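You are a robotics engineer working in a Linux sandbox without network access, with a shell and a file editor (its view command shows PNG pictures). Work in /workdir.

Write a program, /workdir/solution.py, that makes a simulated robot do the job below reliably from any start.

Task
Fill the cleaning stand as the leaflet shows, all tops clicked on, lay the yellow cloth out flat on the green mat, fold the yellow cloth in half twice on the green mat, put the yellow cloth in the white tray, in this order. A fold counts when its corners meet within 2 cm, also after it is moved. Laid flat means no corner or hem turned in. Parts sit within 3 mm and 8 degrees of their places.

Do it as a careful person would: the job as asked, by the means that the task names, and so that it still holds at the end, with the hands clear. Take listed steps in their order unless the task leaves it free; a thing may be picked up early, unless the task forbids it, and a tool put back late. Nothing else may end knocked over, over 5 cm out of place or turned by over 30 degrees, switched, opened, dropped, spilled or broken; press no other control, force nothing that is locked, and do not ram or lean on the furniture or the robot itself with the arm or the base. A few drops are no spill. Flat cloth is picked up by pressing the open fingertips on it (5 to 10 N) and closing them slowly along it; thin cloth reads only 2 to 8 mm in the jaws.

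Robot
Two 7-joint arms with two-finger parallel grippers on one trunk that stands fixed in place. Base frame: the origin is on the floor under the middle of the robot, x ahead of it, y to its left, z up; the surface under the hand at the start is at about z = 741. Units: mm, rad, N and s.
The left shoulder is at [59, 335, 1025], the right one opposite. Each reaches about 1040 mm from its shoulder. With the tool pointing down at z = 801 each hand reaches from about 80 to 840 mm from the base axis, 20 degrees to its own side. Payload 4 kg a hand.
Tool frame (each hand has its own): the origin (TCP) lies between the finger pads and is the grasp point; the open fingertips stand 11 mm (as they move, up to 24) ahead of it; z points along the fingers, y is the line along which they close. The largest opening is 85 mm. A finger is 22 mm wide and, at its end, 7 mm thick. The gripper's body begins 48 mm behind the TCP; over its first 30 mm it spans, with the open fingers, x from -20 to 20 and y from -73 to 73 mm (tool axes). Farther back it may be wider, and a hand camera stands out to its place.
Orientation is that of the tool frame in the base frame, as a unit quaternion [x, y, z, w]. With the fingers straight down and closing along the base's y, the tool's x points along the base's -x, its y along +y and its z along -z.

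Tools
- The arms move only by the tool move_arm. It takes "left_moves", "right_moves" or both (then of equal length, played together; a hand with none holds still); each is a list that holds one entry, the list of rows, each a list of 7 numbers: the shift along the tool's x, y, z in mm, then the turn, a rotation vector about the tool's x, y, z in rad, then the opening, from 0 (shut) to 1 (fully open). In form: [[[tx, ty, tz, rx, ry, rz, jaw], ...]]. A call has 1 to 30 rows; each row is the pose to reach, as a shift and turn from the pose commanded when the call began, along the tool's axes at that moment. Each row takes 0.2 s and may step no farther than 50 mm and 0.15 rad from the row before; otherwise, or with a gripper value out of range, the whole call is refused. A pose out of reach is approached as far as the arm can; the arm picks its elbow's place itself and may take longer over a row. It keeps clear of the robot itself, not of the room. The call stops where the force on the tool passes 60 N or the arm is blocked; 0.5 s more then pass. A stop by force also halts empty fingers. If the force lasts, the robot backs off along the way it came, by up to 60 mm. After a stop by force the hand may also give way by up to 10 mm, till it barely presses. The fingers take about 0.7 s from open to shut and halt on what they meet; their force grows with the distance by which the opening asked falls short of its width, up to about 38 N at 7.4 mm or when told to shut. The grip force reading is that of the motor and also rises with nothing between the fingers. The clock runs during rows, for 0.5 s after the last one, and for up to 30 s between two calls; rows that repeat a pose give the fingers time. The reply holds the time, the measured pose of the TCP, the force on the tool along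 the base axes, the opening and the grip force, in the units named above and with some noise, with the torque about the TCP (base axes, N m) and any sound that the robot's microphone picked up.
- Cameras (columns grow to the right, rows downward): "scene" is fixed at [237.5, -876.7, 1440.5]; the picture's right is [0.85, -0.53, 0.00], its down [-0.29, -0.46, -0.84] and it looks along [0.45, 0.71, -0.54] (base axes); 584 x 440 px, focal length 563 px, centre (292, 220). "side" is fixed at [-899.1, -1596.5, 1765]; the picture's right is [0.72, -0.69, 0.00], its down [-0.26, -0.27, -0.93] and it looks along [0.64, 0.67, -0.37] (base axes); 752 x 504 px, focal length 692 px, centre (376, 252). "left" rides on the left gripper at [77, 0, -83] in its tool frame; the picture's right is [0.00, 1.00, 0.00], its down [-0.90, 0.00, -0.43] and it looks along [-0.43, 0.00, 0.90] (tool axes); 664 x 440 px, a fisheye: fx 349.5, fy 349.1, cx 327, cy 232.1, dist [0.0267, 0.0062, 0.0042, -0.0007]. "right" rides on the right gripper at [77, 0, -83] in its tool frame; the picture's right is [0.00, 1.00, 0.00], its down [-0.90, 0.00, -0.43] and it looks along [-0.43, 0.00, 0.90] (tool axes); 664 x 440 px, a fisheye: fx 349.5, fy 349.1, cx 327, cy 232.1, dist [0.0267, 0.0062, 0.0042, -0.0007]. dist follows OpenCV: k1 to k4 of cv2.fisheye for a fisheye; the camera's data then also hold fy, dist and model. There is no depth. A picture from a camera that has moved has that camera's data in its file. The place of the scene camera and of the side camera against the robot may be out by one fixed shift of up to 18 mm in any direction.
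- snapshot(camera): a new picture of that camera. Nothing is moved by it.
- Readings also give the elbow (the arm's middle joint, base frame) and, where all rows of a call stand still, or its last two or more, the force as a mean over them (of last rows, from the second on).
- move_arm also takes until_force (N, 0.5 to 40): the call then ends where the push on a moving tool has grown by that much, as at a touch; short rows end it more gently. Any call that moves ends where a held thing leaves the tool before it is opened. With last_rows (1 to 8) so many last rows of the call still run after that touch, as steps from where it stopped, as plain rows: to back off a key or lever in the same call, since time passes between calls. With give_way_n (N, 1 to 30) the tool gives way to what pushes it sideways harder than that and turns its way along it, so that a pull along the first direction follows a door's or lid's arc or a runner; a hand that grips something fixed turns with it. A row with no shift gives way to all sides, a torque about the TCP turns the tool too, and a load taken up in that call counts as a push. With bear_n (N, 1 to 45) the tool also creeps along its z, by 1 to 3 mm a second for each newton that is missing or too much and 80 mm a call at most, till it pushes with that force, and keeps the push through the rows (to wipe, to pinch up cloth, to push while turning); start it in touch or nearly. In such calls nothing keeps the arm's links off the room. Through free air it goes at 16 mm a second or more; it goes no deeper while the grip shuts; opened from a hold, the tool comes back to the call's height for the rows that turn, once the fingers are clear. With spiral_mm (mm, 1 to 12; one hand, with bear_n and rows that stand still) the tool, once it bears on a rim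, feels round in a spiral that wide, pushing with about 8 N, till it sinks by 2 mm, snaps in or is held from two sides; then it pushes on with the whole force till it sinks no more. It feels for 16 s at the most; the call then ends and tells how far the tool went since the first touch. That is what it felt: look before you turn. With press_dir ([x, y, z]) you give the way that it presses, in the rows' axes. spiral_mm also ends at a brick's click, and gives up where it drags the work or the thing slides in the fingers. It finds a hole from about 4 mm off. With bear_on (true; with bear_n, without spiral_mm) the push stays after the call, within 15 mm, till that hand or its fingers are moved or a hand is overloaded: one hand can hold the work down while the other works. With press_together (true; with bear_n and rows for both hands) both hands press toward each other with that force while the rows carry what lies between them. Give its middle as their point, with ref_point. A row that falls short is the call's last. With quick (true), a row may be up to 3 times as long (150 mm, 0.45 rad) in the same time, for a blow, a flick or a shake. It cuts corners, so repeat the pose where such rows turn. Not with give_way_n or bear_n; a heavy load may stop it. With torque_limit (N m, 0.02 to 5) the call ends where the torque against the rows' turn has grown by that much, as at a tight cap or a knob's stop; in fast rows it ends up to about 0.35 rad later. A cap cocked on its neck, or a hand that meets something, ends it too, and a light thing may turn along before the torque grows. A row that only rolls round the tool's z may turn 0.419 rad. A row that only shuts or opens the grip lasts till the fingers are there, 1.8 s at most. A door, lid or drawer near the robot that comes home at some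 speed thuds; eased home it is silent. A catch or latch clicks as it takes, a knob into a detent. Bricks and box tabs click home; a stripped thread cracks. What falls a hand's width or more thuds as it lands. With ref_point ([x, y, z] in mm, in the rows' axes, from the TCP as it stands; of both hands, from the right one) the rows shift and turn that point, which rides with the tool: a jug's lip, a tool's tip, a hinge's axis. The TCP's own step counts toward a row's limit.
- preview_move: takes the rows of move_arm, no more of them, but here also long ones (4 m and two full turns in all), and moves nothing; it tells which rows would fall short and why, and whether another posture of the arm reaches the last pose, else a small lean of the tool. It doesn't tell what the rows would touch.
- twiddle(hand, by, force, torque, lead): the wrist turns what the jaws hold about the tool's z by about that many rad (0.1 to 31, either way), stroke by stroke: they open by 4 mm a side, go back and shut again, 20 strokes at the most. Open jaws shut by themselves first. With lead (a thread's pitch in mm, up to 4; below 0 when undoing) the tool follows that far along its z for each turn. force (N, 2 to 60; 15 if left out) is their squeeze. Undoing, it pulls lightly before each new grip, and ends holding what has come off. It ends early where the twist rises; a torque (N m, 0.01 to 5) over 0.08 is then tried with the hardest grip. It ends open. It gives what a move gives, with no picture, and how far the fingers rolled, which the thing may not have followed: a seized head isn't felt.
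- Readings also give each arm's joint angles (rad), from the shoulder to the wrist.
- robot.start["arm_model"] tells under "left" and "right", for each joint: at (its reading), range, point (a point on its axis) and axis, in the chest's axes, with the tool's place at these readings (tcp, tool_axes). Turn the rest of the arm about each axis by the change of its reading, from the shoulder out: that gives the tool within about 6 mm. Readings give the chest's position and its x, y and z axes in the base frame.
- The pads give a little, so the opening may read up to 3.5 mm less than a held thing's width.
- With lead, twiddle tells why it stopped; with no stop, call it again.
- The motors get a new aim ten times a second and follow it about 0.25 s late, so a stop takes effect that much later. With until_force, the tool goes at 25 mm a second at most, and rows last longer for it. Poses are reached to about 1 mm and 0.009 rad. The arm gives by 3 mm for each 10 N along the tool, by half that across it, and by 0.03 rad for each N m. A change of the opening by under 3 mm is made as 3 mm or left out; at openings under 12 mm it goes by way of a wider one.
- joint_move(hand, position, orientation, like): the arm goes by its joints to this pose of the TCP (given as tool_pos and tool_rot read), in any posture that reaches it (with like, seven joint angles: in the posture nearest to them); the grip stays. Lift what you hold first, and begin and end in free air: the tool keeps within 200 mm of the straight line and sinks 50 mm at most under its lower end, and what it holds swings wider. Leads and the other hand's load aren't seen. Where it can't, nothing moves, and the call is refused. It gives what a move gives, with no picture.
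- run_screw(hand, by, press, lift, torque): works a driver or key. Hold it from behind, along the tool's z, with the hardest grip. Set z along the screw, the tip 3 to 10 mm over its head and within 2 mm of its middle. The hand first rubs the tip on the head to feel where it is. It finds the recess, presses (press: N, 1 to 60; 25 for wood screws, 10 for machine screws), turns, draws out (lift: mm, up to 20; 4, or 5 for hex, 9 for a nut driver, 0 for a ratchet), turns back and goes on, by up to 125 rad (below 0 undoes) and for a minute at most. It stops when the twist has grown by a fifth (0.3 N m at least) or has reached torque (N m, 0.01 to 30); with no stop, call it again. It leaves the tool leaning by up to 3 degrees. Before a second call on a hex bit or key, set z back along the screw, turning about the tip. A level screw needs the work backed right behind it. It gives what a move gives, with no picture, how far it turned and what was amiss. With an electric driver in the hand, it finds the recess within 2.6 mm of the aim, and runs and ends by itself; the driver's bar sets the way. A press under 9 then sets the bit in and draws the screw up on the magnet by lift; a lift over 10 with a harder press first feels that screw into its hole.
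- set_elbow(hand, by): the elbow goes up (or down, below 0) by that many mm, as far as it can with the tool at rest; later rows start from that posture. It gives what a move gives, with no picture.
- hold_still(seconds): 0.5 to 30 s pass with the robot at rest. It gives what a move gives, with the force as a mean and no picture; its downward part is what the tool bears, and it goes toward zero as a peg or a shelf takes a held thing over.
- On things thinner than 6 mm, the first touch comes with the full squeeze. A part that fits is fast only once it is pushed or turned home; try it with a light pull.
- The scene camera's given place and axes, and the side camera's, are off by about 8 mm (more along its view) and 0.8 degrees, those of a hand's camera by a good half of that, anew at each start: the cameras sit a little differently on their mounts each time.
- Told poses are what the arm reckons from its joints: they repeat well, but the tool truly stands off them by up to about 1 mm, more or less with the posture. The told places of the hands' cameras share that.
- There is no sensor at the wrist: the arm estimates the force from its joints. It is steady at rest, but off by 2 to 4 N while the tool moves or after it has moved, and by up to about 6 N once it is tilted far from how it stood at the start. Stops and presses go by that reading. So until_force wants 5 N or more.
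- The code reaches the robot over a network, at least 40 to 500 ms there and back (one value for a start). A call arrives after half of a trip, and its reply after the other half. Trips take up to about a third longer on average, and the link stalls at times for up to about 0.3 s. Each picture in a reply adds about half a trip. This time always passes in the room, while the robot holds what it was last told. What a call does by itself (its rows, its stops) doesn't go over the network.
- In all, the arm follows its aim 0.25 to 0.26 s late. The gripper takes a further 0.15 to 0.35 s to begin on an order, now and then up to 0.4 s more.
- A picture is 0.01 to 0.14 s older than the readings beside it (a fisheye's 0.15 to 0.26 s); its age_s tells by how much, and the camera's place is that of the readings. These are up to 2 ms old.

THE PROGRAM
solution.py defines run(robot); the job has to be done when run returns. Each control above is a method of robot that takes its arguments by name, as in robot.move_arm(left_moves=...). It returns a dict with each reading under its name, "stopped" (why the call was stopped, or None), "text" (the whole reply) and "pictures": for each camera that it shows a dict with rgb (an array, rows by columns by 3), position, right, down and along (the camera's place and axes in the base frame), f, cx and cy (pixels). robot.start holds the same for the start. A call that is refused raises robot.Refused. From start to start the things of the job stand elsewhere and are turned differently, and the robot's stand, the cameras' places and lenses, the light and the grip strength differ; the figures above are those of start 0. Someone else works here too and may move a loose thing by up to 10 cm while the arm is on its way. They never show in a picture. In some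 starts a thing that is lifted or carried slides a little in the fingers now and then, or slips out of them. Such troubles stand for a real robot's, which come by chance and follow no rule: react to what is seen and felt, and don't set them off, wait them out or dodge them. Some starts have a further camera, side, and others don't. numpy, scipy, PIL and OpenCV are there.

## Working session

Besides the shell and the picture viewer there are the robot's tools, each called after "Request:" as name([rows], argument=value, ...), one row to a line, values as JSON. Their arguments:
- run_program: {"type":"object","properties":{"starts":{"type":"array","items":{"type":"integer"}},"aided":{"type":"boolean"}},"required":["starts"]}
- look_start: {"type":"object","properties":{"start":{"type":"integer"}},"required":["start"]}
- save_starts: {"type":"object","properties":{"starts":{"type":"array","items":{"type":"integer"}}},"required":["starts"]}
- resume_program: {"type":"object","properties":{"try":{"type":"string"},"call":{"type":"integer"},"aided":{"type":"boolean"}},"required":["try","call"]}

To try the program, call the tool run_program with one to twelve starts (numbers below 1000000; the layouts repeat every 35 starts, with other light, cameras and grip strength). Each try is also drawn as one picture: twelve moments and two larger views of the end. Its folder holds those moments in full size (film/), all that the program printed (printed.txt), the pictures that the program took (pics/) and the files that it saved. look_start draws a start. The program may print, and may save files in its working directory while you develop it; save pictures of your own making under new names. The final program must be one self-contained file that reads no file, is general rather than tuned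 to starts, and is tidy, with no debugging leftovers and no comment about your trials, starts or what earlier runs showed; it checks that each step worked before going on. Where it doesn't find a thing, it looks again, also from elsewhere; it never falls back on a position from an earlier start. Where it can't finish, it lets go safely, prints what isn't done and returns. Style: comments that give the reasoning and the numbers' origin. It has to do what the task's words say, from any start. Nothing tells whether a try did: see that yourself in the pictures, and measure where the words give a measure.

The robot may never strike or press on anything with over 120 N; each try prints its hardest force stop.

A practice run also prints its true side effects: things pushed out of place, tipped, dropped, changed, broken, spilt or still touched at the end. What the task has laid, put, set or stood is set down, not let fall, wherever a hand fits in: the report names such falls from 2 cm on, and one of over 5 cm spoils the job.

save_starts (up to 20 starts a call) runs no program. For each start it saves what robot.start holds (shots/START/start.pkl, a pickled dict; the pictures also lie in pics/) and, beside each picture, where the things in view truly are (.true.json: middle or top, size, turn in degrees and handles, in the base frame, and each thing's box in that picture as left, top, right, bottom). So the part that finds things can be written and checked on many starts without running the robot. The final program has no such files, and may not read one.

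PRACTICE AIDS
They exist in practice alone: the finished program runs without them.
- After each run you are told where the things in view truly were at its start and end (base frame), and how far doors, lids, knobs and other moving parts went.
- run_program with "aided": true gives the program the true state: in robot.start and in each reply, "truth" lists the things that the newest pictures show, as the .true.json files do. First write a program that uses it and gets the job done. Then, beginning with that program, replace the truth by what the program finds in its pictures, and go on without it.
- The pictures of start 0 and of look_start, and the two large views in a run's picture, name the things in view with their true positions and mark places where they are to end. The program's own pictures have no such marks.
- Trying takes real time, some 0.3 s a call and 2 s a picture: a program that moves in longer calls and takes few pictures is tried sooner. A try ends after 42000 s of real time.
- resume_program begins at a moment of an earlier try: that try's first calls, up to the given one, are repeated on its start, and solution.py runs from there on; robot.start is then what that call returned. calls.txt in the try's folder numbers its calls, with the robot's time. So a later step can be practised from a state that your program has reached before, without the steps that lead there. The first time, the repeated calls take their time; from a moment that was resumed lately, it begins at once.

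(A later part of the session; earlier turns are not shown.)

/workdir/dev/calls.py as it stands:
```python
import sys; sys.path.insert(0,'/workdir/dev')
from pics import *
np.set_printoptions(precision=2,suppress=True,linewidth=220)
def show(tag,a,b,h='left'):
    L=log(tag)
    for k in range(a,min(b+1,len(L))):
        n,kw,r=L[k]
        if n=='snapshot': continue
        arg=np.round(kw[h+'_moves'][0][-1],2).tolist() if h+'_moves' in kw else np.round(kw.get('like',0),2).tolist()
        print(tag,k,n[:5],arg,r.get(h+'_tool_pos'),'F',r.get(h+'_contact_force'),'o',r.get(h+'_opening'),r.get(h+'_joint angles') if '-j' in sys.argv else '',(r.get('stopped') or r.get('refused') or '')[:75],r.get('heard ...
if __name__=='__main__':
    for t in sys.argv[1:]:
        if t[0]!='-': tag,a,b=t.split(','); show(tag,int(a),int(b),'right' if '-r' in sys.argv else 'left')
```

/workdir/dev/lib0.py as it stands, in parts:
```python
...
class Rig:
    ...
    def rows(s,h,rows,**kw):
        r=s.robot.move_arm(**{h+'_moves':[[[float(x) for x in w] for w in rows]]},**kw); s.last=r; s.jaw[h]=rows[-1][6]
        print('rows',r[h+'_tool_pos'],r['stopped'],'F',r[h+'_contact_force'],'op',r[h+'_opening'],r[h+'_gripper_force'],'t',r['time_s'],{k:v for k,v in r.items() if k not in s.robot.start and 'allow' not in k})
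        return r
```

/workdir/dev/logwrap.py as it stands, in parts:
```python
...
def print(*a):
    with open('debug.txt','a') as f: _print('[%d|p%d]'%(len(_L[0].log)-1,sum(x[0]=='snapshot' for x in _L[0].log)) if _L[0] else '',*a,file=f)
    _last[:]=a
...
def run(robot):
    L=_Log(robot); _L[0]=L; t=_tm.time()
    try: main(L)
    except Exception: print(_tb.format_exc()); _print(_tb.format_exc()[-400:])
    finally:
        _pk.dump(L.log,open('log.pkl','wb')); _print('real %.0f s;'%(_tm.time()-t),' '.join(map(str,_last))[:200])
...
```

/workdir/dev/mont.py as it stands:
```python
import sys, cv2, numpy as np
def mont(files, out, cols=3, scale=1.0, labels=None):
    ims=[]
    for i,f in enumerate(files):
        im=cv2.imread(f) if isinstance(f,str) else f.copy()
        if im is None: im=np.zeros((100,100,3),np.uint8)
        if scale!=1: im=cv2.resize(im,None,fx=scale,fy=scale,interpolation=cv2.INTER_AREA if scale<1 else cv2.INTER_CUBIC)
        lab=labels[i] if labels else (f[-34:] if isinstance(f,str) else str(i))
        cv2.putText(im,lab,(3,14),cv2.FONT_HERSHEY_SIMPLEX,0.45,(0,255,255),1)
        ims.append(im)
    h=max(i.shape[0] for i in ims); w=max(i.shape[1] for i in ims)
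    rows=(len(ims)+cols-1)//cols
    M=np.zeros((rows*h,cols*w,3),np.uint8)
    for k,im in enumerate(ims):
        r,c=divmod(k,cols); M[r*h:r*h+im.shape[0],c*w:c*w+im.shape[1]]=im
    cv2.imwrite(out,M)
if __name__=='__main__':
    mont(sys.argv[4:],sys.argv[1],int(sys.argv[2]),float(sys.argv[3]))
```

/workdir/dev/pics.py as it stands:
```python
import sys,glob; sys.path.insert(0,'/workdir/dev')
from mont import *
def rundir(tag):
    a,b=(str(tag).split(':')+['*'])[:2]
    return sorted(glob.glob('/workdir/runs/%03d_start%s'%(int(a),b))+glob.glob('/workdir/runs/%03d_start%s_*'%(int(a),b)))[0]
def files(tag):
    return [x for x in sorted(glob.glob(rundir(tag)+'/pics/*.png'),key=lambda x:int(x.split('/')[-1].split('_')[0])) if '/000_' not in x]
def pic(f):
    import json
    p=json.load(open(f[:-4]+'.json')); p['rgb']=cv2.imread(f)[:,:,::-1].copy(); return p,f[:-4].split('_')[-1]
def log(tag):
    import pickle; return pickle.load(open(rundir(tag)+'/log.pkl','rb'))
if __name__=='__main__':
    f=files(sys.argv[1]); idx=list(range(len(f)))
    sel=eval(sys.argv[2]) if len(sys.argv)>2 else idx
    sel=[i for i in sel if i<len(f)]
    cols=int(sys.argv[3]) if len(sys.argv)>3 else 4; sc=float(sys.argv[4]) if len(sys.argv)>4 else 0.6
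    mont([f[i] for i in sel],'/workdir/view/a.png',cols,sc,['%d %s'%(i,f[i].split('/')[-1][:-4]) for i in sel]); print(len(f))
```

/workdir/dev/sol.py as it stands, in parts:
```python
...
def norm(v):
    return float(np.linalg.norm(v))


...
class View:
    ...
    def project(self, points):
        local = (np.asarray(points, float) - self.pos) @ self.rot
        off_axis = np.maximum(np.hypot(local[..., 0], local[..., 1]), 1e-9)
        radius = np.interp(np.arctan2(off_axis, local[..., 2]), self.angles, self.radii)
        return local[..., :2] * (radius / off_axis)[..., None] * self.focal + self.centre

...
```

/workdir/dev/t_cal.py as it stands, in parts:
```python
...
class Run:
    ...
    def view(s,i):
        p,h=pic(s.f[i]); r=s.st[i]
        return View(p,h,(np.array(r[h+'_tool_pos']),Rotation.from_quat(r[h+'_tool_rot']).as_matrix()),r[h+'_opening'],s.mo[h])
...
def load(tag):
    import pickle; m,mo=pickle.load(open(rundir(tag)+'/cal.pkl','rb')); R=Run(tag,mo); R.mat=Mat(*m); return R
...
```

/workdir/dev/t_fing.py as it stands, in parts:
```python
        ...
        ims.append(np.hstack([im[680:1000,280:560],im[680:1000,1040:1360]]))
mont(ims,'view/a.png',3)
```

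Request:
run_program(starts=[9,33,15,21], aided=true)

```text
start 9: the program ran to its end; ended at 1369 s after 652 calls; force stops 0; side effects: none; picture: runs/012_start9/film.png
truly, at the start (base frame, mm): screen spray bottle middle [533.0, 370.0, 784.0], turned 117.0 degrees; dust blower bulb middle [562.0, 461.0, 780.0], turned 165.0 degrees; glue remover bottle middle [540.0, 229.0, 773.0], turned 165.0 degrees; swab tube middle [591.0, 222.0, 776.0], turned -89.0 degrees; lens brush middle [476.0, 279.0, 774.0], turned -113.0 degrees; spray cap middle [591.0, 352.0, 752.0], turned -99.0 degrees; blower nozzle middle [464.0, 436.0, 747.0], turned -171.0 degrees; dropper cap middle [566.0, 522.0, 748.0], turned -71.0 degrees; swab cap middle [548.0, 280.0, 748.0], turned -37.0 degrees; yellow cloth middle [530.0, -365.0, 758.0], its own corners [[615.0, -366.0, 747.0], [562.0, -432.0, 740.0], [451.0, -357.0, 740.0], [530.0, -256.0, 743.0]], 29% lying open; green mat top [620.0, 6.0, 742.0], turned -89.0 degrees; tray top [860.0, -318.0, 743.0], turned -85.0 degrees; cleaning stand middle [683.0, 337.0, 754.0], turned -89.0 degrees
truly, at the end (base frame, mm): screen spray bottle middle [680.0, 413.0, 791.0], turned 117.0 degrees; dust blower bulb middle [681.0, 360.0, 788.0], turned 165.0 degrees; glue remover bottle middle [682.0, 312.0, 781.0], turned 129.0 degrees; swab tube middle [683.0, 277.0, 784.0], turned -90.0 degrees; lens brush middle [684.0, 247.0, 782.0], turned -113.0 degrees; spray cap middle [680.0, 413.0, 827.0], turned -65.0 degrees; blower nozzle middle [681.0, 360.0, 842.0], turned -100.0 degrees; dropper cap middle [682.0, 312.0, 811.0], turned -115.0 degrees; swab cap middle [683.0, 277.0, 817.0], turned -38.0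 degrees; yellow cloth middle [530.0, -365.0, 758.0], its own corners [[615.0, -366.0, 747.0], [562.0, -432.0, 740.0], [451.0, -357.0, 740.0], [530.0, -256.0, 743.0]], 29% lying open; green mat top [620.0, 6.0, 742.0], turned -89.0 degrees; tray top [860.0, -318.0, 743.0], turned -85.0 degrees; cleaning stand middle [682.0, 336.0, 754.0], turned -89.0 degrees; leaflet middle [946.0, 287.0, 872.0], turned -86.0 degrees; teal mailer left inner wall middle [568.0, -607.0, 741.0], turned to 0.0 degrees (shut 90.0, open 0.0); teal mailer left wall top middle [569.0, -645.0, 741.0], turned to 0.0 degrees (shut 90.0, open 0.0)
truly, parts that move: teal mailer left inner wall turns from 90 (shut) to 0 (open) degrees: 0 at the start, 0 to 0 on the way, 0 at the end; teal mailer left wall top turns from 90 (shut) to 0 (open) degrees: 0 at the start, 0 to 0 on the way, 0 at the end; teal mailer left front ear turns from 90 (shut) to 0 (open) degrees: -0 at the start, -0 to -0 on the way, -0 at the end; teal mailer left outer wall turns from 90 (shut) to 0 (open) degrees: 0 at the start, 0 to 0 on the way, 0 at the end
g,bench); f.fill(); print('done',len(bench.fitted),rig.clicks)
                                                                              ~~~~~~^^
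  File "solution.py", line 1416, in fill
    return self.inspect()
           ~~~~~~~~~~~~^^
  File "solution.py", line 1374, in inspect
    raise Trouble(f"the {shape.name} has not clicked on")
<run_path>.Trouble: the dropper cap has not clicked on

real 1110 s; Traceback (most recent call last):
  File "solution.py", line 1490, in run
    try: main(L)
         ~~~~^^^
  File "solution.py", line 1511, in main
    rig=Rig(robot); mat=find_mat(rig); bench=Bench

start 33: the program ran to its end; ended at 1011 s after 507 calls; force stops 0; side effects: none; picture: runs/012_start33/film.png
truly, at the start (base frame, mm): screen spray bottle middle [467.0, 250.0, 792.0], turned 106.0 degrees; dust blower bulb middle [557.0, 433.0, 789.0], turned -5.0 degrees; glue remover bottle middle [591.0, 252.0, 782.0], turned -16.0 degrees; swab tube middle [411.0, 246.0, 758.0], turned 5.0 degrees; lens brush middle [375.0, 246.0, 783.0], turned -68.0 degrees; spray cap middle [342.0, 424.0, 761.0], turned -7.0 degrees; blower nozzle middle [483.0, 391.0, 756.0], turned -107.0 degrees; dropper cap middle [394.0, 306.0, 757.0], turned 123.0 degrees; swab cap middle [546.0, 319.0, 757.0], turned 100.0 degrees; yellow cloth middle [488.0, -317.0, 765.0], its own corners [[574.0, -292.0, 749.0], [544.0, -372.0, 749.0], [419.0, -341.0, 749.0], [420.0, -204.0, 749.0]], 32% lying open; green mat top [591.0, 12.0, 750.0], turned -87.0 degrees; tray top [843.0, -313.0, 752.0], turned -92.0 degrees; cleaning stand middle [642.0, 345.0, 763.0], turned -87.0 degrees
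truly, at the end (base frame, mm): screen spray bottle middle [636.0, 421.0, 800.0], turned 106.0 degrees; dust blower bulb middle [639.0, 367.0, 797.0], turned -25.0 degrees; glue remover bottle middle [643.0, 320.0, 790.0], turned -108.0 degrees; swab tube middle [643.0, 285.0, 793.0], turned -148.0 degrees; lens brush middle [645.0, 255.0, 791.0], turned -69.0 degrees; spray cap middle [636.0, 421.0, 835.0], turned -8.0 degrees; blower nozzle middle [639.0, 367.0, 854.0], turned 92.0 degrees; dropper cap middle [643.0, 320.0, 819.0], turned 65.0 degrees; swab cap middle [643.0, 285.0, 825.0], turned 100.0 degrees; yellow cloth middle [488.0, -317.0, 765.0], its own corners [[574.0, -292.0, 749.0], [544.0, -372.0, 749.0], [419.0, -341.0, 749.0], [420.0, -204.0, 749.0]], 32% lying open; green mat top [591.0, 12.0, 750.0], turned -87.0 degrees; tray top [843.0, -313.0, 752.0], turned -92.0 degrees; cleaning stand middle [641.0, 344.0, 763.0], turned -87.0 degrees; leaflet middle [904.0, 177.0, 881.0], turned -86.0 degrees; teal mailer left inner wall middle [563.0, -603.0, 750.0], turned to 0.0 degrees (shut 90.0, open 0.0); teal mailer left wall top middle [565.0, -640.0, 750.0], turned to 0.0 degrees (shut 90.0, open 0.0)
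truly, parts that move: teal mailer left inner wall turns from 90 (shut) to 0 (open) degrees: 0 at the start, 0 to 0 on the way, 0 at the end; teal mailer left wall top turns from 90 (shut) to 0 (open) degrees: 0 at the start, 0 to 0 on the way, 0 at the end; teal mailer left front ear turns from 90 (shut) to 0 (open) degrees: -0 at the start, -0 to -0 on the way, -0 at the end; teal mailer left outer wall turns from 90 (shut) to 0 (open) degrees: 0 at the start, 0 to 0 on the way, 0 at the end
bench); f.fill(); print('done',len(bench.fitted),rig.clicks)
                                                                              ~~~~~~^^
  File "solution.py", line 1416, in fill
    return self.inspect()
           ~~~~~~~~~~~~^^
  File "solution.py", line 1374, in inspect
    raise Trouble(f"the {shape.name} has not clicked on")
<run_path>.Trouble: the blower nozzle has not clicked on

real 846 s; Traceback (most recent call last):
  File "solution.py", line 1490, in run
    try: main(L)
         ~~~~^^^
  File "solution.py", line 1511, in main
    rig=Rig(robot); mat=find_mat(rig); bench=Bench

start 15: the program ran to its end; ended at 414 s after 216 calls; force stops 0; side effects: cl dropper cap is still touched; picture: runs/012_start15/film.png
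truly, at the start (base frame, mm): screen spray bottle middle [523.0, 427.0, 792.0], turned 167.0 degrees; dust blower bulb middle [557.0, 327.0, 789.0], turned -108.0 degrees; glue remover bottle middle [678.0, 445.0, 782.0], turned 159.0 degrees; swab tube middle [544.0, 237.0, 785.0], turned 142.0 degrees; lens brush middle [439.0, 274.0, 783.0], turned -115.0 degrees; spray cap middle [494.0, 200.0, 761.0], turned 122.0 degrees; blower nozzle middle [470.0, 352.0, 756.0], turned 177.0 degrees; dropper cap middle [458.0, 458.0, 757.0], turned -164.0 degrees; swab cap middle [383.0, 407.0, 757.0], turned -48.0 degrees; yellow cloth middle [460.0, -363.0, 766.0], its own corners [[546.0, -339.0, 749.0], [506.0, -418.0, 749.0], [392.0, -364.0, 749.0], [414.0, -238.0, 749.0]], 31% lying open; green mat top [590.0, -25.0, 750.0], turned -90.0 degrees; tray top [758.0, -361.0, 752.0], turned -84.0 degrees; cleaning stand middle [662.0, 304.0, 763.0], turned -90.0 degrees; white tray middle [758.0, -361.0, 761.0], turned -84.0 degrees
truly, at the end (base frame, mm): screen spray bottle middle [662.0, 380.0, 800.0], turned 167.0 degrees; dust blower bulb middle [662.0, 326.0, 797.0], turned -107.0 degrees; glue remover bottle middle [661.0, 278.0, 790.0], turned 159.0 degrees; swab tube middle [662.0, 244.0, 793.0], turned 143.0 degrees; lens brush middle [661.0, 214.0, 791.0], turned -116.0 degrees; spray cap middle [662.0, 380.0, 835.0], turned 122.0 degrees; blower nozzle middle [470.0, 352.0, 756.0], turned 177.0 degrees; dropper cap middle [458.0, 457.0, 938.0], turned -89.0 degrees; swab cap middle [662.0, 244.0, 825.0], turned -47.0 degrees; yellow cloth middle [460.0, -363.0, 766.0], its own corners [[546.0, -339.0, 749.0], [506.0, -418.0, 749.0], [392.0, -364.0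, 749.0], [414.0, -238.0, 749.0]], 31% lying open; green mat top [590.0, -25.0, 750.0], turned -90.0 degrees; tray top [758.0, -361.0, 752.0], turned -84.0 degrees; cleaning stand middle [662.0, 303.0, 763.0], turned -90.0 degrees; teal mailer left inner wall middle [522.0, -637.0, 750.0], turned to 0.0 degrees (shut 90.0, open 0.0); teal mailer left wall top middle [522.0, -674.0, 750.0], turned to 0.0 degrees (shut 90.0, open 0.0); white tray middle [758.0, -361.0, 761.0], turned -84.0 degrees
truly, parts that move: teal mailer left inner wall turns from 90 (shut) to 0 (open) degrees: 0 at the start, 0 to 0 on the way, 0 at the end; teal mailer left wall top turns from 90 (shut) to 0 (open) degrees: 0 at the start, 0 to 0 on the way, 0 at the end; teal mailer left front ear turns from 90 (shut) to 0 (open) degrees: -0 at the start, -0 to -0 on the way, -0 at the end
^
  File "solution.py", line 1113, in swing_over
    self.rig.swing_to(self.hand, at_height(pos + off_wall, self.mat.z + HIGH), rot)
    ~~~~~~~~~~~~~~~~~^^^^^^^^^^^^^^^^^^^^^^^^^^^^^^^^^^^^^^^^^^^^^^^^^^^^^^^^^^^^^^
  File "solution.py", line 442, in swing_to
    raise Trouble(f"a move was refused: {refusal}") from None
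<run_path>.Trouble: a move was refused: it found no way there; nothing moved

real 371 s; Traceback (most recent call last):
  File "solution.py", line 1490, in run
    try: main(L)
         ~~~~^^^
  File "solution.py", line 1511, in main
    rig=Rig(robot); mat=find_mat(rig); bench=Bench

start 21: the program ran to its end; ended at 1085 s after 546 calls; force stops 0; side effects: none; picture: runs/012_start21/film.png
truly, at the start (base frame, mm): screen spray bottle middle [461.0, 386.0, 780.0], turned 101.0 degrees; dust blower bulb middle [523.0, 490.0, 776.0], turned 164.0 degrees; glue remover bottle middle [591.0, 421.0, 770.0], turned 45.0 degrees; swab tube middle [518.0, 307.0, 773.0], turned 104.0 degrees; lens brush middle [576.0, 303.0, 770.0], turned -112.0 degrees; spray cap middle [649.0, 426.0, 749.0], turned -5.0 degrees; blower nozzle middle [498.0, 236.0, 744.0], turned 173.0 degrees; dropper cap middle [665.0, 497.0, 744.0], turned 150.0 degrees; swab cap middle [645.0, 314.0, 745.0], turned -93.0 degrees; yellow cloth middle [652.0, -413.0, 755.0], its own corners [[720.0, -364.0, 736.0], [729.0, -444.0, 736.0], [590.0, -456.0, 736.0], [637.0, -325.0, 755.0]], 23% lying open; green mat top [687.0, 9.0, 738.0], turned -86.0 degrees; tray top [897.0, -335.0, 740.0], turned -100.0 degrees; cleaning stand middle [734.0, 343.0, 751.0], turned -86.0 degrees
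truly, at the end (base frame, mm): screen spray bottle middle [728.0, 418.0, 788.0], turned 105.0 degrees; dust blower bulb middle [731.0, 364.0, 784.0], turned 163.0 degrees; glue remover bottle middle [735.0, 316.0, 778.0], turned 21.0 degrees; swab tube middle [737.0, 282.0, 781.0], turned 69.0 degrees; lens brush middle [739.0, 252.0, 778.0], turned -112.0 degrees; spray cap middle [727.0, 418.0, 824.0], turned -43.0 degrees; blower nozzle middle [731.0, 364.0, 838.0], turned -127.0 degrees; dropper cap middle [735.0, 316.0, 806.0], turned 50.0 degrees; swab cap middle [737.0, 282.0, 813.0], turned -94.0 degrees; yellow cloth middle [652.0, -413.0, 755.0], its own corners [[720.0, -364.0, 736.0], [729.0, -444.0, 736.0], [590.0, -456.0, 736.0], [637.0, -325.0, 755.0]], 23% lying open; green mat top [687.0, 9.0, 738.0], turned -86.0 degrees; tray top [897.0, -335.0, 740.0], turned -100.0 degrees; cleaning stand middle [734.0, 341.0, 751.0], turned -86.0 degrees; leaflet middle [999.0, 279.0, 868.0], turned -85.0 degrees; teal mailer left inner wall middle [665.0, -606.0, 737.0], turned to 0.0 degrees (shut 90.0, open 0.0); teal mailer left front ear middle [571.0, -696.0, 737.0], turned to -0.0 degrees (shut 90.0, open 0.0)
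truly, parts that move: teal mailer left inner wall turns from 90 (shut) to 0 (open) degrees: 0 at the start, 0 to 0 on the way, 0 at the end; teal mailer left front ear turns from 90 (shut) to 0 (open) degrees: -0 at the start, -0 to -0 on the way, -0 at the end; teal mailer left wall top turns from 90 (shut) to 0 (open) degrees: 0 at the start, 0 to 0 on the way, 0 at the end
rig,bench); f.fill(); print('done',len(bench.fitted),rig.clicks)
                                                                              ~~~~~~^^
  File "solution.py", line 1416, in fill
    return self.inspect()
           ~~~~~~~~~~~~^^
  File "solution.py", line 1374, in inspect
    raise Trouble(f"the {shape.name} has not clicked on")
<run_path>.Trouble: the spray cap has not clicked on

real 942 s; Traceback (most recent call last):
  File "solution.py", line 1490, in run
    try: main(L)
         ~~~~^^^
  File "solution.py", line 1511, in main
    rig=Rig(robot); mat=find_mat(rig); bench=Bench
```

```bash
cd /workdir && sed -i 's/_print(_tb.format_exc()\[-400:\])/_print(_tb.format_exc()[-120:]); _last[:]=[]/' dev/logwrap.py; for s in 9 33 15 21; do echo "## $s"; grep "TROUBLE\|=====\|press\|touch\|mouth\|placed" runs/012_start$s/debug.txt | awk '/spray cap/{f=1} f||/TROUBLE/' | cut -c1-150; done
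```

```text
## 9
[148|p38] ===== spray cap 0 339.4
[159|p41] mouth 1.0857469 0.8829703025590456 ERR [-0.4 -0.6  0.8] tilt 0/0 False
[167|p43] touch [ 0.38 -0.01  1.3 ] None
[168|p43] press 27 [-0.22 -0.01  1.4 ] [ 1.1 -1.   3.4] None 
[169|p43] press 38 [-0.22 -0.31  1.4 ] [ 0.5 -0.3  4.6] None 
[175|p43] press 40 [ 0.28 -0.14  1.21] [ 0.8 -1.1  3.7] None 
[176|p43] press 53 [-0.12 -0.24  1.11] [ 0.8 -1.5  4.6] None 
[179|p44] placed ([680.0, 414.0, 828.0], 0) ([680.0, 413.0, 791.0], 0)
[179|p44] ===== swab cap 0 405.3
[190|p47] mouth 0.9828776 0.8770652140525288 ERR [ 0.  -0.9  0.8] tilt 0/0 False
[198|p49] touch [0.38 0.39 1.5 ] None
[199|p49] press 27 [-0.42 -0.41  1.6 ] [ 0.7 -2.3  4.2] None 
[200|p49] press 38 [-0.02 -0.31  1.6 ] [ 0.  -2.1  5.6] None 
[206|p49] press 40 [-0.02  0.02  1.01] [ 0.7 -1.2  3.3] None 
[207|p49] press 53 [-0.02  0.82  0.11] [-0.2 -0.5  1.7] snap 
[210|p50] placed ([683.0, 277.0, 817.0], 0) ([683.0, 277.0, 784.0], 0)
[210|p50] ===== dropper cap 0 471.4
[214|p51] mouth 0.58017194 -0.7555224307117868 ERR [ 0.3 -1.9  0.3] tilt 90/90 True
[221|p51] ===== dropper cap 0 497.1
[232|p52] ===== dropper cap 0 526.2
[243|p55] mouth 1.0599906 0.8801177920124517 ERR [-0.  -0.7  0.3] tilt 0/0 False
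[253|p57] touch [ 0.82 -0.84  1.3 ] None
[254|p57] press 27 [-0.78  0.36  1.1 ] [ 0.7 -0.5  2.5] None 
[255|p57] press 38 [-0.28  0.06  0.9 ] [ 0.2 -0.1  2.8] None 
[260|p57] press 40 [ 0.42 -0.12  1.01] [0.5 0.  8.3] None 
[261|p57] press 53 [0.42 0.18 1.01] [ 0.  -0.3  9.2] None 
[265|p58] placed ([682.0, 312.0, 811.0], 0) ([682.0, 312.0, 781.0], 0)
[265|p58] ===== blower nozzle 0 596.1
[276|p59] ===== blower nozzle 0 626.1
[287|p60] ===== blower nozzle 0 653.2
[308|p65] touch [0.67 0.22 7.  ] None
[309|p65] press 27 [ 0.77 -0.18  5.2 ] [ 0.9 -1.8  8.1] None 
[310|p65] press 38 [ 0.27 -0.08  1.1 ] [ 0.2 -1.3  9.3] snap 
[319|p68] placed ([681.0, 360.0, 842.0], 0) ([681.0, 360.0, 788.0], 0)
[333|p70] press 40 [-0.02  0.07  1.21] [-0.4 -0.6  3.3] None 
[334|p70] press 53 [-0.02 -0.33  1.21] [ 0.2 -0.1  3.8] None 
[336|p70] TROUBLE the spray cap has not clicked on
[367|p78] press 40 [ 0.05 -0.03  1.11] [1.7 0.1 4.5] None 
[368|p78] press 53 [-0.05  0.07  1.21] [ 1.1 -0.1  4.2] None 
[370|p78] TROUBLE the spray cap has not clicked on
[401|p86] press 40 [ 0.   -0.63  1.31] [ 1.  -0.1  4.7] None 
[402|p86] press 53 [ 0.2  -0.23  1.21] [ 1.6 -0.4  5.8] None 
[404|p86] TROUBLE the spray cap has not clicked on
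[435|p94] press 40 [-0.05  0.26  1.11] [0.1 0.9 4.2] None 
[436|p94] press 53 [ 0.35 -0.54  1.21] [-0.1  0.9  4.3] None 
[438|p94] TROUBLE the spray cap has not clicked on
[469|p102] press 40 [ 0.05 -0.33  1.01] [ 0.6 -0.3  7.2] None 
[470|p102] press 53 [ 0.05 -0.13 -0.09] [1.1 1.4 6.6] snap 
[478|p102] press 40 [-0.49  0.32  1.31] [1.7 0.3 3.5] None 
[479|p102] press 53 [0.41 0.02 1.21] [0.7 1.  5.4] None 
[481|p102] TROUBLE the dropper cap has not clicked on
[512|p110] press 40 [ 0.41 -0.03  1.01] [-0.7 -1.2  8.1] None 
[513|p110] press 53 [0.31 0.27 1.01] [-0.3 -1.1  7.7] None 
[515|p110] TROUBLE the dropper cap has not clicked on
[546|p118] press 40 [0.71 0.02 1.31] [-0.4 -0.1  4.4] None 
[547|p118] press 53 [-0.29 -0.28  1.21] [ 1.1 -0.8  4.6] None 
[549|p118] TROUBLE the dropper cap has not clicked on
[580|p126] press 40 [ 0.21 -0.33  1.31] [0.5 0.4 4.1] None 
[581|p126] press 53 [-0.19 -0.13  1.21] [0.5 0.  4.3] None 
[583|p126] TROUBLE the dropper cap has not clicked on
[614|p134] press 40 [ 0.13 -0.29  1.01] [ 0.8 -0.6  7.9] None 
[615|p134] press 53 [0.13 0.21 1.01] [ 0.9 -1.   7.6] None 
[617|p134] TROUBLE the dropper cap has not clicked on
[649|p142] press 40 [0.11 0.02 1.21] [ 0.8 -1.1  2.8] None 
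[650|p142] press 53 [ 0.31 -0.08  1.01] [ 0.8 -0.6  4.8] None 
[652|p142] TROUBLE the dropper cap has not clicked on
## 33
[157|p39] ===== spray cap 0 355.8
[168|p42] mouth 1.0251389 0.8812097658700401 ERR [-0.5 -0.3  0.1] tilt 0/0 False
[178|p44] touch [0.35 0.13 1.3 ] None
[179|p44] press 27 [-0.85 -0.07  1.4 ] [ 0.3 -1.1  1.7] None 
[180|p44] press 38 [-0.45 -0.17  1.3 ] [-0.8 -0.7  3.7] None 
[186|p44] press 40 [0.56 0.33 1.71] [-1.   0.3  2.3] None 
[187|p44] press 53 [0.16 0.03 0.41] [0.5 0.8 1.8] snap 
[190|p45] placed ([636.0, 421.0, 835.0], 0) ([636.0, 421.0, 800.0], 0)
[190|p45] ===== swab cap 0 418.7
[201|p48] mouth 1.021473 0.8758345986542628 ERR [-0.1 -0.2  0.1] tilt 0/0 False
[209|p50] touch [0.85 0.02 1.2 ] None
[210|p50] press 27 [0.45 0.12 1.3 ] [ 0.8 -0.4  1.1] None 
[211|p50] press 38 [-0.05  0.12  1.2 ] [ 0.  -0.1  3.1] None 
[216|p50] press 40 [-0.35 -0.08  1.61] [ 1.8 -0.2  1.2] None 
[217|p50] press 53 [-0.05 -0.08  0.51] [ 0.9 -0.1  1.4] snap 
[220|p51] placed ([644.0, 285.0, 825.0], 0) ([644.0, 285.0, 793.0], 0)
[220|p51] ===== dropper cap 0 476.5
[224|p52] mouth 0.9702988 0.6310470229183281 ERR [-0.4  0.3 -0.4] tilt 90/90 True
[226|p53] mouth 0.9129217 0.8274155824602202 ERR [-1.2  1.  -0.4] tilt 90/90 True
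[236|p53] ===== dropper cap 0 515.0
[247|p56] mouth 1.0052291 0.873268638776044 ERR [-0.4 -0.3 -0.4] tilt 0/0 False
[255|p58] touch [ 0.54 -0.82  1.2 ] None
[256|p58] press 27 [0.54 0.08 1.3 ] [ 1.7 -1.4  1.3] None 
[257|p58] press 38 [-0.06 -0.52  0.9 ] [ 2.1 -1.2  2.2] None 
[262|p58] press 40 [ 0.13 -0.03  1.51] [-0.6 -1.1  1.4] None 
[263|p58] press 53 [ 0.63 -0.03  0.61] [-0.8 -1.3  1.6] snap 
[266|p59] placed ([643.0, 320.0, 819.0], 0) ([643.0, 320.0, 790.0], 0)
[266|p59] ===== blower nozzle 0 575.1
[280|p60] ===== blower nozzle 0 610.4
[300|p65] touch [0.99 0.16 7.1 ] None
[301|p65] press 27 [ 0.19 -0.14  6.  ] [-1.4 -1.3  6.8] None 
[302|p65] press 38 [ 0.59 -0.14  4.2 ] [-1.3 -1.6 10.3] None 
[308|p65] press 40 [-0.62  0.04 -3.49] [ 0.1 -1.4 -2.4] None 
[309|p65] press 53 [-0.22 -0.26  0.31] [-0.9 -1.6 -3.2] None 
[318|p68] placed ([640.0, 367.0, 854.0], 0) ([640.0, 367.0, 797.0], 0)
[332|p70] press 40 [-0.31  0.29  0.91] [-0.1  0.1 -0.9] None 
[333|p70] press 53 [-0.01 -0.11  0.81] [ 0.   0.6 -1.4] None 
[335|p70] TROUBLE the blower nozzle has not clicked on
[366|p78] press 40 [ 0.44 -0.75  0.91] [ 0.4 -0.3  0.9] None 
[367|p78] press 53 [-0.16  0.95  0.91] [-0.2 -0.1  0.7] None 
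[369|p78] TROUBLE the blower nozzle has not clicked on
[401|p86] press 40 [0.11 0.33 0.71] [-0.7 -1.7 -2.6] None 
[402|p86] press 53 [ 0.21 -0.77  1.31] [-0.4 -0.7  0.2] None 
[404|p86] TROUBLE the blower nozzle has not clicked on
[435|p94] press 40 [ 0.76 -0.07  1.11] [0.2 1.4 0.3] None 
[436|p94] press 53 [-0.34  0.23  1.31] [-0.8  0.8  1.3] None 
[438|p94] TROUBLE the blower nozzle has not clicked on
[469|p102] press 40 [0.21 0.08 1.11] [-1.2 -0.3  0.6] None 
[470|p102] press 53 [0.21 0.08 1.51] [-0.7 -0.5  1.5] None 
[472|p102] TROUBLE the blower nozzle has not clicked on
[504|p110] press 40 [-1.04  0.78 -3.19] [ 0.4 -1.6 -1.8] None 
[505|p110] press 53 [ 0.06 -0.92  0.21] [-1.7 -1.2 -2.3] None 
[507|p110] TROUBLE the blower nozzle has not clicked on
## 15
[146|p38] ===== spray cap 0 292.8
[157|p41] mouth 0.9671341 0.8841758584518519 ERR [ 0.5  0.3 -0.8] tilt 0/0 False
[165|p43] touch [ 0.3  -0.02  1.4 ] None
[166|p43] press 27 [-0.1  -0.22  1.3 ] [ 0.9 -1.3  2.7] None 
[167|p43] press 38 [-0.3  -0.12  1.3 ] [ 0.2 -0.2  2.4] None 
[172|p43] press 40 [0.59 0.13 2.49] [-0.1  1.1  4.9] None 
[173|p43] press 53 [0.19 0.33 1.39] [-0.4  0.8  4.3] snap 
[176|p44] placed ([662.0, 380.0, 835.0], 0) ([662.0, 380.0, 800.0], 0)
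[176|p44] ===== swab cap 0 348.2
[187|p47] mouth 1.0073304 0.8802546134326964 ERR [ 0.8  0.2 -0.8] tilt 0/0 False
[195|p49] touch [1.21 0.74 1.4 ] None
[196|p49] press 27 [-0.19  0.14  1.3 ] [1.5 0.3 1.2] None 
[197|p49] press 38 [0.01 0.24 0.2 ] [0.  0.3 1. ] snap 
[200|p50] placed ([662.0, 244.0, 825.0], 0) ([662.0, 244.0, 793.0], 0)
[200|p50] ===== dropper cap 0 389.6
[204|p51] mouth 0.9489431 0.586182857747162 ERR [ 0.   0.4 -1.3] tilt 90/90 True
[206|p52] mouth 0.83515626 0.7780317553107982 ERR [-1.   0.1 -1.3] tilt 90/90 True
[211|p52] TROUBLE a move was refused: it found no way there; nothing moved
[212|p52] TROUBLE a move was refused: it found no way there; nothing moved
[213|p52] TROUBLE a move was refused: it found no way there; nothing moved
[214|p52] TROUBLE a move was refused: it found no way there; nothing moved
[215|p52] TROUBLE a move was refused: it found no way there; nothing moved
[216|p52] TROUBLE a move was refused: it found no way there; nothing moved
## 21
[110|p29] TROUBLE the glue remover caught on its way in
[182|p47] ===== spray cap 1 387.0
[193|p50] mouth 1.1562887 0.8929345856045011 ERR [ 0.  -0.3 -0.2] tilt 0/0 False
[201|p52] touch [0.51 0.85 1.5 ] None
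[202|p52] press 27 [0.11 0.35 1.5 ] [-0.5  1.7  2.9] None 
[203|p52] press 38 [0.51 0.45 1.4 ] [-1.5  3.7  4. ] None 
[209|p52] press 40 [-0.2  -0.14  0.8 ] [-1.1  1.   6.5] None 
[210|p52] press 53 [0.   0.36 0.8 ] [-2.5  1.1  7.1] None 
[213|p53] placed ([729.0, 418.0, 824.0], 0) ([728.0, 418.0, 788.0], 0)
[213|p53] ===== swab cap 1 449.7
[224|p56] mouth 1.0580128 0.888755518003489 ERR [ 0.4 -1.3 -0.2] tilt 0/0 False
[234|p58] touch [0.35 0.01 1.5 ] None
[235|p58] press 27 [-0.75 -0.59  1.3 ] [-0.8  1.4  2.9] None 
[236|p58] press 38 [ 0.15 -0.29  1.2 ] [-1.   1.3  6.3] None 
[242|p58] press 40 [-0.02  0.01  0.8 ] [-1.8 -0.8  7.3] None 
[243|p58] press 53 [-0.82 -0.09 -0.3 ] [-1.9  0.   6.8] snap 
[246|p59] placed ([737.0, 282.0, 813.0], 0) ([737.0, 282.0, 781.0], 0)
[246|p59] ===== dropper cap 1 510.6
[250|p60] mouth 0.55681556 -0.4479943387277998 ERR [ 0.1 -0.6  0.3] tilt 90/90 True
[258|p60] ===== dropper cap 1 553.0
[262|p61] mouth 0.6162126 0.6085718891645638 ERR [ 0.4 -0.8  0.3] tilt 90/90 True
[264|p62] mouth 0.76521116 -0.8114795016199506 ERR [ 0.4 -2.   0.3] tilt 90/90 True
[274|p62] ===== dropper cap 1 597.2
[285|p65] mouth 1.0065744 0.8925692568022391 ERR [ 0.4 -1.1  0.3] tilt 0/0 False
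[293|p67] touch [ 0.94  0.03 -0.2 ] None
[294|p67] press 27 [-0.06  0.13 -0.3 ] [-0.4  0.1  0.2] None 
[295|p67] press 38 [0.64 0.13 0.5 ] [-3.  -0.1  2.8] None 
[300|p67] press 40 [ 0.43 -0.33 -0.2 ] [-1.7 -0.7  6.5] snap 
[303|p68] placed ([735.0, 316.0, 806.0], 0) ([735.0, 316.0, 778.0], 0)
[303|p68] ===== blower nozzle 1 648.9
[314|p69] ===== blower nozzle 1 675.0
[325|p70] ===== blower nozzle 1 700.1
[346|p75] touch [1.08 0.16 6.6 ] None
[347|p75] press 27 [-0.12  0.16  4.8 ] [-2.4  1.2  7.2] None 
[348|p75] press 38 [-0.22 -0.04  0.6 ] [-2.7 -1.   8.1] snap 
[357|p78] placed ([732.0, 364.0, 838.0], 0) ([731.0, 364.0, 784.0], 0)
[372|p80] press 40 [0.1  0.06 0.1 ] [-1.4  3.6  1.5] None 
[373|p80] press 53 [ 0.1  -0.14  0.1 ] [-0.4  1.7  2.6] None 
[375|p80] TROUBLE the spray cap has not clicked on
[407|p88] press 40 [ 0.1  -0.23 -0.1 ] [-3.3 -0.3  4.6] None 
[408|p88] press 53 [-0.    0.07 -0.1 ] [-0.6  0.6  5.8] None 
[410|p88] TROUBLE the spray cap has not clicked on
[441|p96] press 40 [-0.02 -0.06  0.1 ] [-2.9  0.1  5.8] None 
[442|p96] press 53 [-0.12 -0.26  0.1 ] [-2.6  1.2  6.9] None 
[444|p96] TROUBLE the spray cap has not clicked on
[475|p104] press 40 [ 0.05 -0.18 -0.2 ] [-2.2  0.8  7.3] None 
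[476|p104] press 53 [-0.25 -0.08 -0.2 ] [-2.6  0.1  6.5] None 
[478|p104] TROUBLE the spray cap has not clicked on
[509|p112] press 40 [-0.02  0.44 -0.1 ] [-1.9  1.4  3.5] None 
[510|p112] press 53 [ 0.08  0.14 -0.1 ] [-0.9 -0.6  5. ] None 
[512|p112] TROUBLE the spray cap has not clicked on
[543|p120] press 40 [-0.1   0.07 -0.  ] [-2.9  0.8  7.3] None 
[544|p120] press 53 [-0.1   0.17 -0.  ] [-1.6  1.4  4.2] None 
[546|p120] TROUBLE the spray cap has not clicked on
```

```bash
cd /workdir && python3 - <<'E'
import sys; sys.path.insert(0,'dev')
from pics import *
L=log('12:9')
for k in (168,169,176):
    n,kw,r=L[k]; rows=np.array(kw['left_moves'][0]); print(k,np.round(rows[:,2],1),np.round(rows[rows[:,2].argmax(),:3],1),r['time_s']-L[k-1][2]['time_s'])
print(L[176][2]['text'][:900])
E
grep "press" runs/009_start9/debug.txt runs/009_start33/debug.txt | cut -c1-190 | head -20; python3 dev/calls.py -j 12:15,205,213; python3 dev/calls.py 12:21,104,111; grep -A8 "===== glue remover 0" runs/012_start21/debug.txt | cut -c1-200
```

```text
168 [1.6 3.3 4.9 6.5 8.1 8.1 8.1 6.7 5.2 3.7 2.3 0.8 0.8 0.8] [0.5 3.7 8.1] 3.6000000000000227
169 [ 1.8  3.7  5.5  7.3  9.2 11.  11.  11.   9.3  7.6  5.9  4.3  2.6  0.9
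  0.9  0.9] [ 0.7  4.4 11. ] 4.0
176 [ 1.6  3.3  4.9  6.6  8.2  9.9 11.5 13.2 14.8 14.8 14.8 13.  11.3  9.5
  7.8  6.   4.2  2.5  0.7  0.7  0.7] [ 0.6  6.4 14.8] 5.0
time_s: 401.3
left_tool_pos: [680.0, 412.3, 864.6]
left_tool_rot: [0.715, -0.699, -0.001, -0.003]
left_contact_force: [0.8, -1.5, 4.6]
left_mean force: [0.97, -1.55, 4.63]
left_ft_torque: [0.28, 0.14, -0.03]
left_opening: 0.0
left_gripper_force: 29.9
left_joint angles: [0.068, 0.927, 0.469, 1.044, -0.387, 1.246, 1.904]
left_elbow: [397.8, 313.0, 1275.0]
right_tool_pos: [440.3, -400.3, 1030.2]
right_tool_rot: [1.0, -0.002, -0.002, 0.0]
right_contact_force: [0.7, 0.9, -1.9]
right_mean force: [0.71, 0.9, -1.91]
right_ft_torque: [-0.04, 0.09, -0.01]
right_opening: 85.2
right_gripper_force: 0.1
right_joint angles: [-0.527, 0.241, -0.431, 1.658, 0.105, 1.267, 0.072]
right_elbow: [142.0, -384.1, 1434.0]
left joints allow a turn about the tool's z of: [1.745, -5.236]
chest position: [-0.1, 0.0, 1024.7]
chest axes: [[1.0, 0.0, 0.0001], [0.0, 1.0, 0.0001], [-0.0001, -0.0001, 1.0]]
runs/009_start9/debug.txt:[193|p55] press 20 [-0.44 -0.02  1.1 ] [ 1.5  0.5 12.7] None 
runs/009_start9/debug.txt:[194|p55] press 30 [-0.94  0.18  0.2 ] [ 4.8  1.1 25.6] snap 
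runs/009_start9/debug.txt:[217|p62] press 20 [-0.18 -0.53  0.8 ] [-0.2 -0.2 11.8] None 
runs/009_start9/debug.txt:[218|p62] press 30 [-1.28 -0.03 -0.6 ] [ 2.4 -0.3 25.2] snap 
runs/009_start9/debug.txt:[278|p78] press 20 [-1.17 -0.05 17.7 ] [ 2.9 -0.8 12.8] None 
runs/009_start9/debug.txt:[279|p78] press 30 [-2.47 -0.35 17.3 ] [ 3.1 -0.5 25.5] None 
runs/009_start9/debug.txt:[280|p78] press 40 [-5.47 -0.35 13.8 ] [ 3.6 -0.5 40.8] None 
runs/009_start33/debug.txt:[278|p80] press 20 [-0.91 -0.02  1.3 ] [1.7 0.4 8.1] None 
runs/009_start33/debug.txt:[279|p80] press 30 [-1.31 -0.72  0.1 ] [ 3.6  1.8 20.4] snap 
12:15 205 move_ [-25.08, 0.63, -0.01, 0.23, -0.67, 0.01, 0.36] [464.4, 452.5, 814.8] F [-0.1, -1.8, -1.1] o 31.2 [0.11, 1.037, 0.452, 1.258, -0.042, 1.524, 0.236]  
12:15 207 move_ [7.9, 3.63, 12.34, -0.0, -0.0, -0.0, 0.36] [463.0, 452.0, 799.3] F [1.7, -0.8, 0.2] o 31.2 [0.108, 1.059, 0.445, 1.267, -0.049, 1.494, 0.229]  
12:15 208 move_ [12.67, 4.31, 16.08, -0.0, -0.0, -0.0, 0.36] [462.6, 452.7, 778.4] F [0.4, 0.0, -0.4] o 31.2 [0.103, 1.093, 0.436, 1.269, -0.056, 1.461, 0.222]  
12:15 209 move_ [0.0, 0.0, 0.0, 0.0, 0.0, 0.0, 0.0] [462.8, 452.6, 778.3] F [0.1, -0.2, 0.3] o 17.3 [0.103, 1.096, 0.438, 1.264, -0.058, 1.466, 0.216]  
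12:15 210 move_ [-110.87, -38.27, -137.74, 0.0, 0.0, -0.0, 0.0] [463.3, 452.3, 959.6] F [1.3, -1.3, -1.8] o 17.3 [0.119, 0.848, 0.492, 1.145, 0.026, 1.813, 0.288]  
12:15 211 joint [0.2, 0.76, 0.44, 1.53, -0.94, 1.72, 2.58] None F None o None None it found no way there; nothing moved 
12:15 212 joint [0.2, 0.76, 0.44, 1.53, -0.94, 1.72, 2.58] None F None o None None it found no way there; nothing moved 
12:15 213 joint [0.2, 0.76, 0.44, 1.53, -0.94, 1.72, 2.58] None F None o None None it found no way there; nothing moved 
12:21 104 move_ [0.0, 0.0, 0.0, 0.0, 0.0, 0.0, 0.0] [590.6, 420.2, 789.3] F [-1.3, 1.8, 1.8] o 24.0   
12:21 105 move_ [112.19, -92.91, -45.0, 0.0, 0.0, 0.0, 0.0] [690.3, 313.3, 834.0] F [-1.5, 0.7, -0.2] o 24.0   
12:21 107 move_ [0.81, -45.25, 7.7, 0.0, -0.0, -0.0, 0.0] [735.7, 316.0, 826.4] F [-2.0, 0.4, 0.6] o 24.0   
12:21 108 move_ [0.77, 0.23, 0.1, 0.0, -0.0, -0.0, 0.0] [735.3, 315.3, 826.8] F [-1.1, 0.0, 1.2] o 24.0   
12:21 110 move_ [-0.01, -0.21, 35.5, 0.0, -0.0, -0.0, 0.0] [736.0, 316.0, 816.9] F [-1.9, 1.5, 1.4] o 24.0  stopped in row 6 (left hand): the force on the tool changed by as much as w 
12:21 111 move_ [0.0, 0.0, -40.0, 0.0, 0.0, -0.0, 0.0] [735.6, 314.9, 857.0] F [-1.6, -1.4, 1.3] o 24.0   
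[97|p26] ===== glue remover 0 219.0
[97|p26] grip plan [-1.5  0.   0.  17.   7. ]
[97|p26] grip plan [-1.5  0.   0.  17.   7. ]
[101|p27] sight glue remover [0.   0.25 0.  ] share 1.45 ERR [ 0.2 -0.3 -0.2] tilt 0/0
[104|p27] closed 24.0
[106|p28] in hand glue remover -1.2 foot -1.2 0.0 deg share 1.34 ERR [ 0.3 -0.3  0.5] tilt 0/0
[106|p28] align [-0.04  0.3   0.02  0.14  0.01 -0.58] ERR [ 0.  -2.  -0.2] yaw -0.7
[109|p29] above ERR [ 0.3 -0.3  0.3] tilt 0/0 ([735.0, 316.0, 807.0], 0) ([735.0, 316.0, 807.0], 0) [735.49 315.72 765.8 ]
[110|p29] touch [ 0.48  0.78 19.6 ] None
```

```bash
cd /workdir && cat > dev/t_mouth.py <<'E'
from t_cal import *
import re,glob
tiles=[]
for tag,idx in eval(sys.argv[1]):
    R=load(tag)
    for i in idx:
        v=R.view(i); c=v.project(np.array(R.tr[i]['dropper cap']['centre'])); d=norm(v.pos-R.tr[i]['dropper cap']['centre']); s=int(18*350/d)
        im=cv2.getRectSubPix(v.rgb,(2*s,2*s),tuple(map(float,c))); im=cv2.resize(im,(240,240),interpolation=cv2.INTER_CUBIC)
        cv2.putText(im,'%s %d'%(tag,i),(2,14),0,0.5,(255,255,0),1); tiles.append(im)
while len(tiles)%5: tiles.append(tiles[0]*0)
cv2.imwrite('view/a.png',np.vstack([np.hstack(tiles[k:k+5]) for k in range(0,len(tiles),5)])[:,:,::-1])
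E
python3 dev/t_mouth.py "[('12:9',[50,51]),('12:33',[51,52]),('12:15',[50,51]),('12:21',[59,60,61,64])]"
```

```text
(no output)
```

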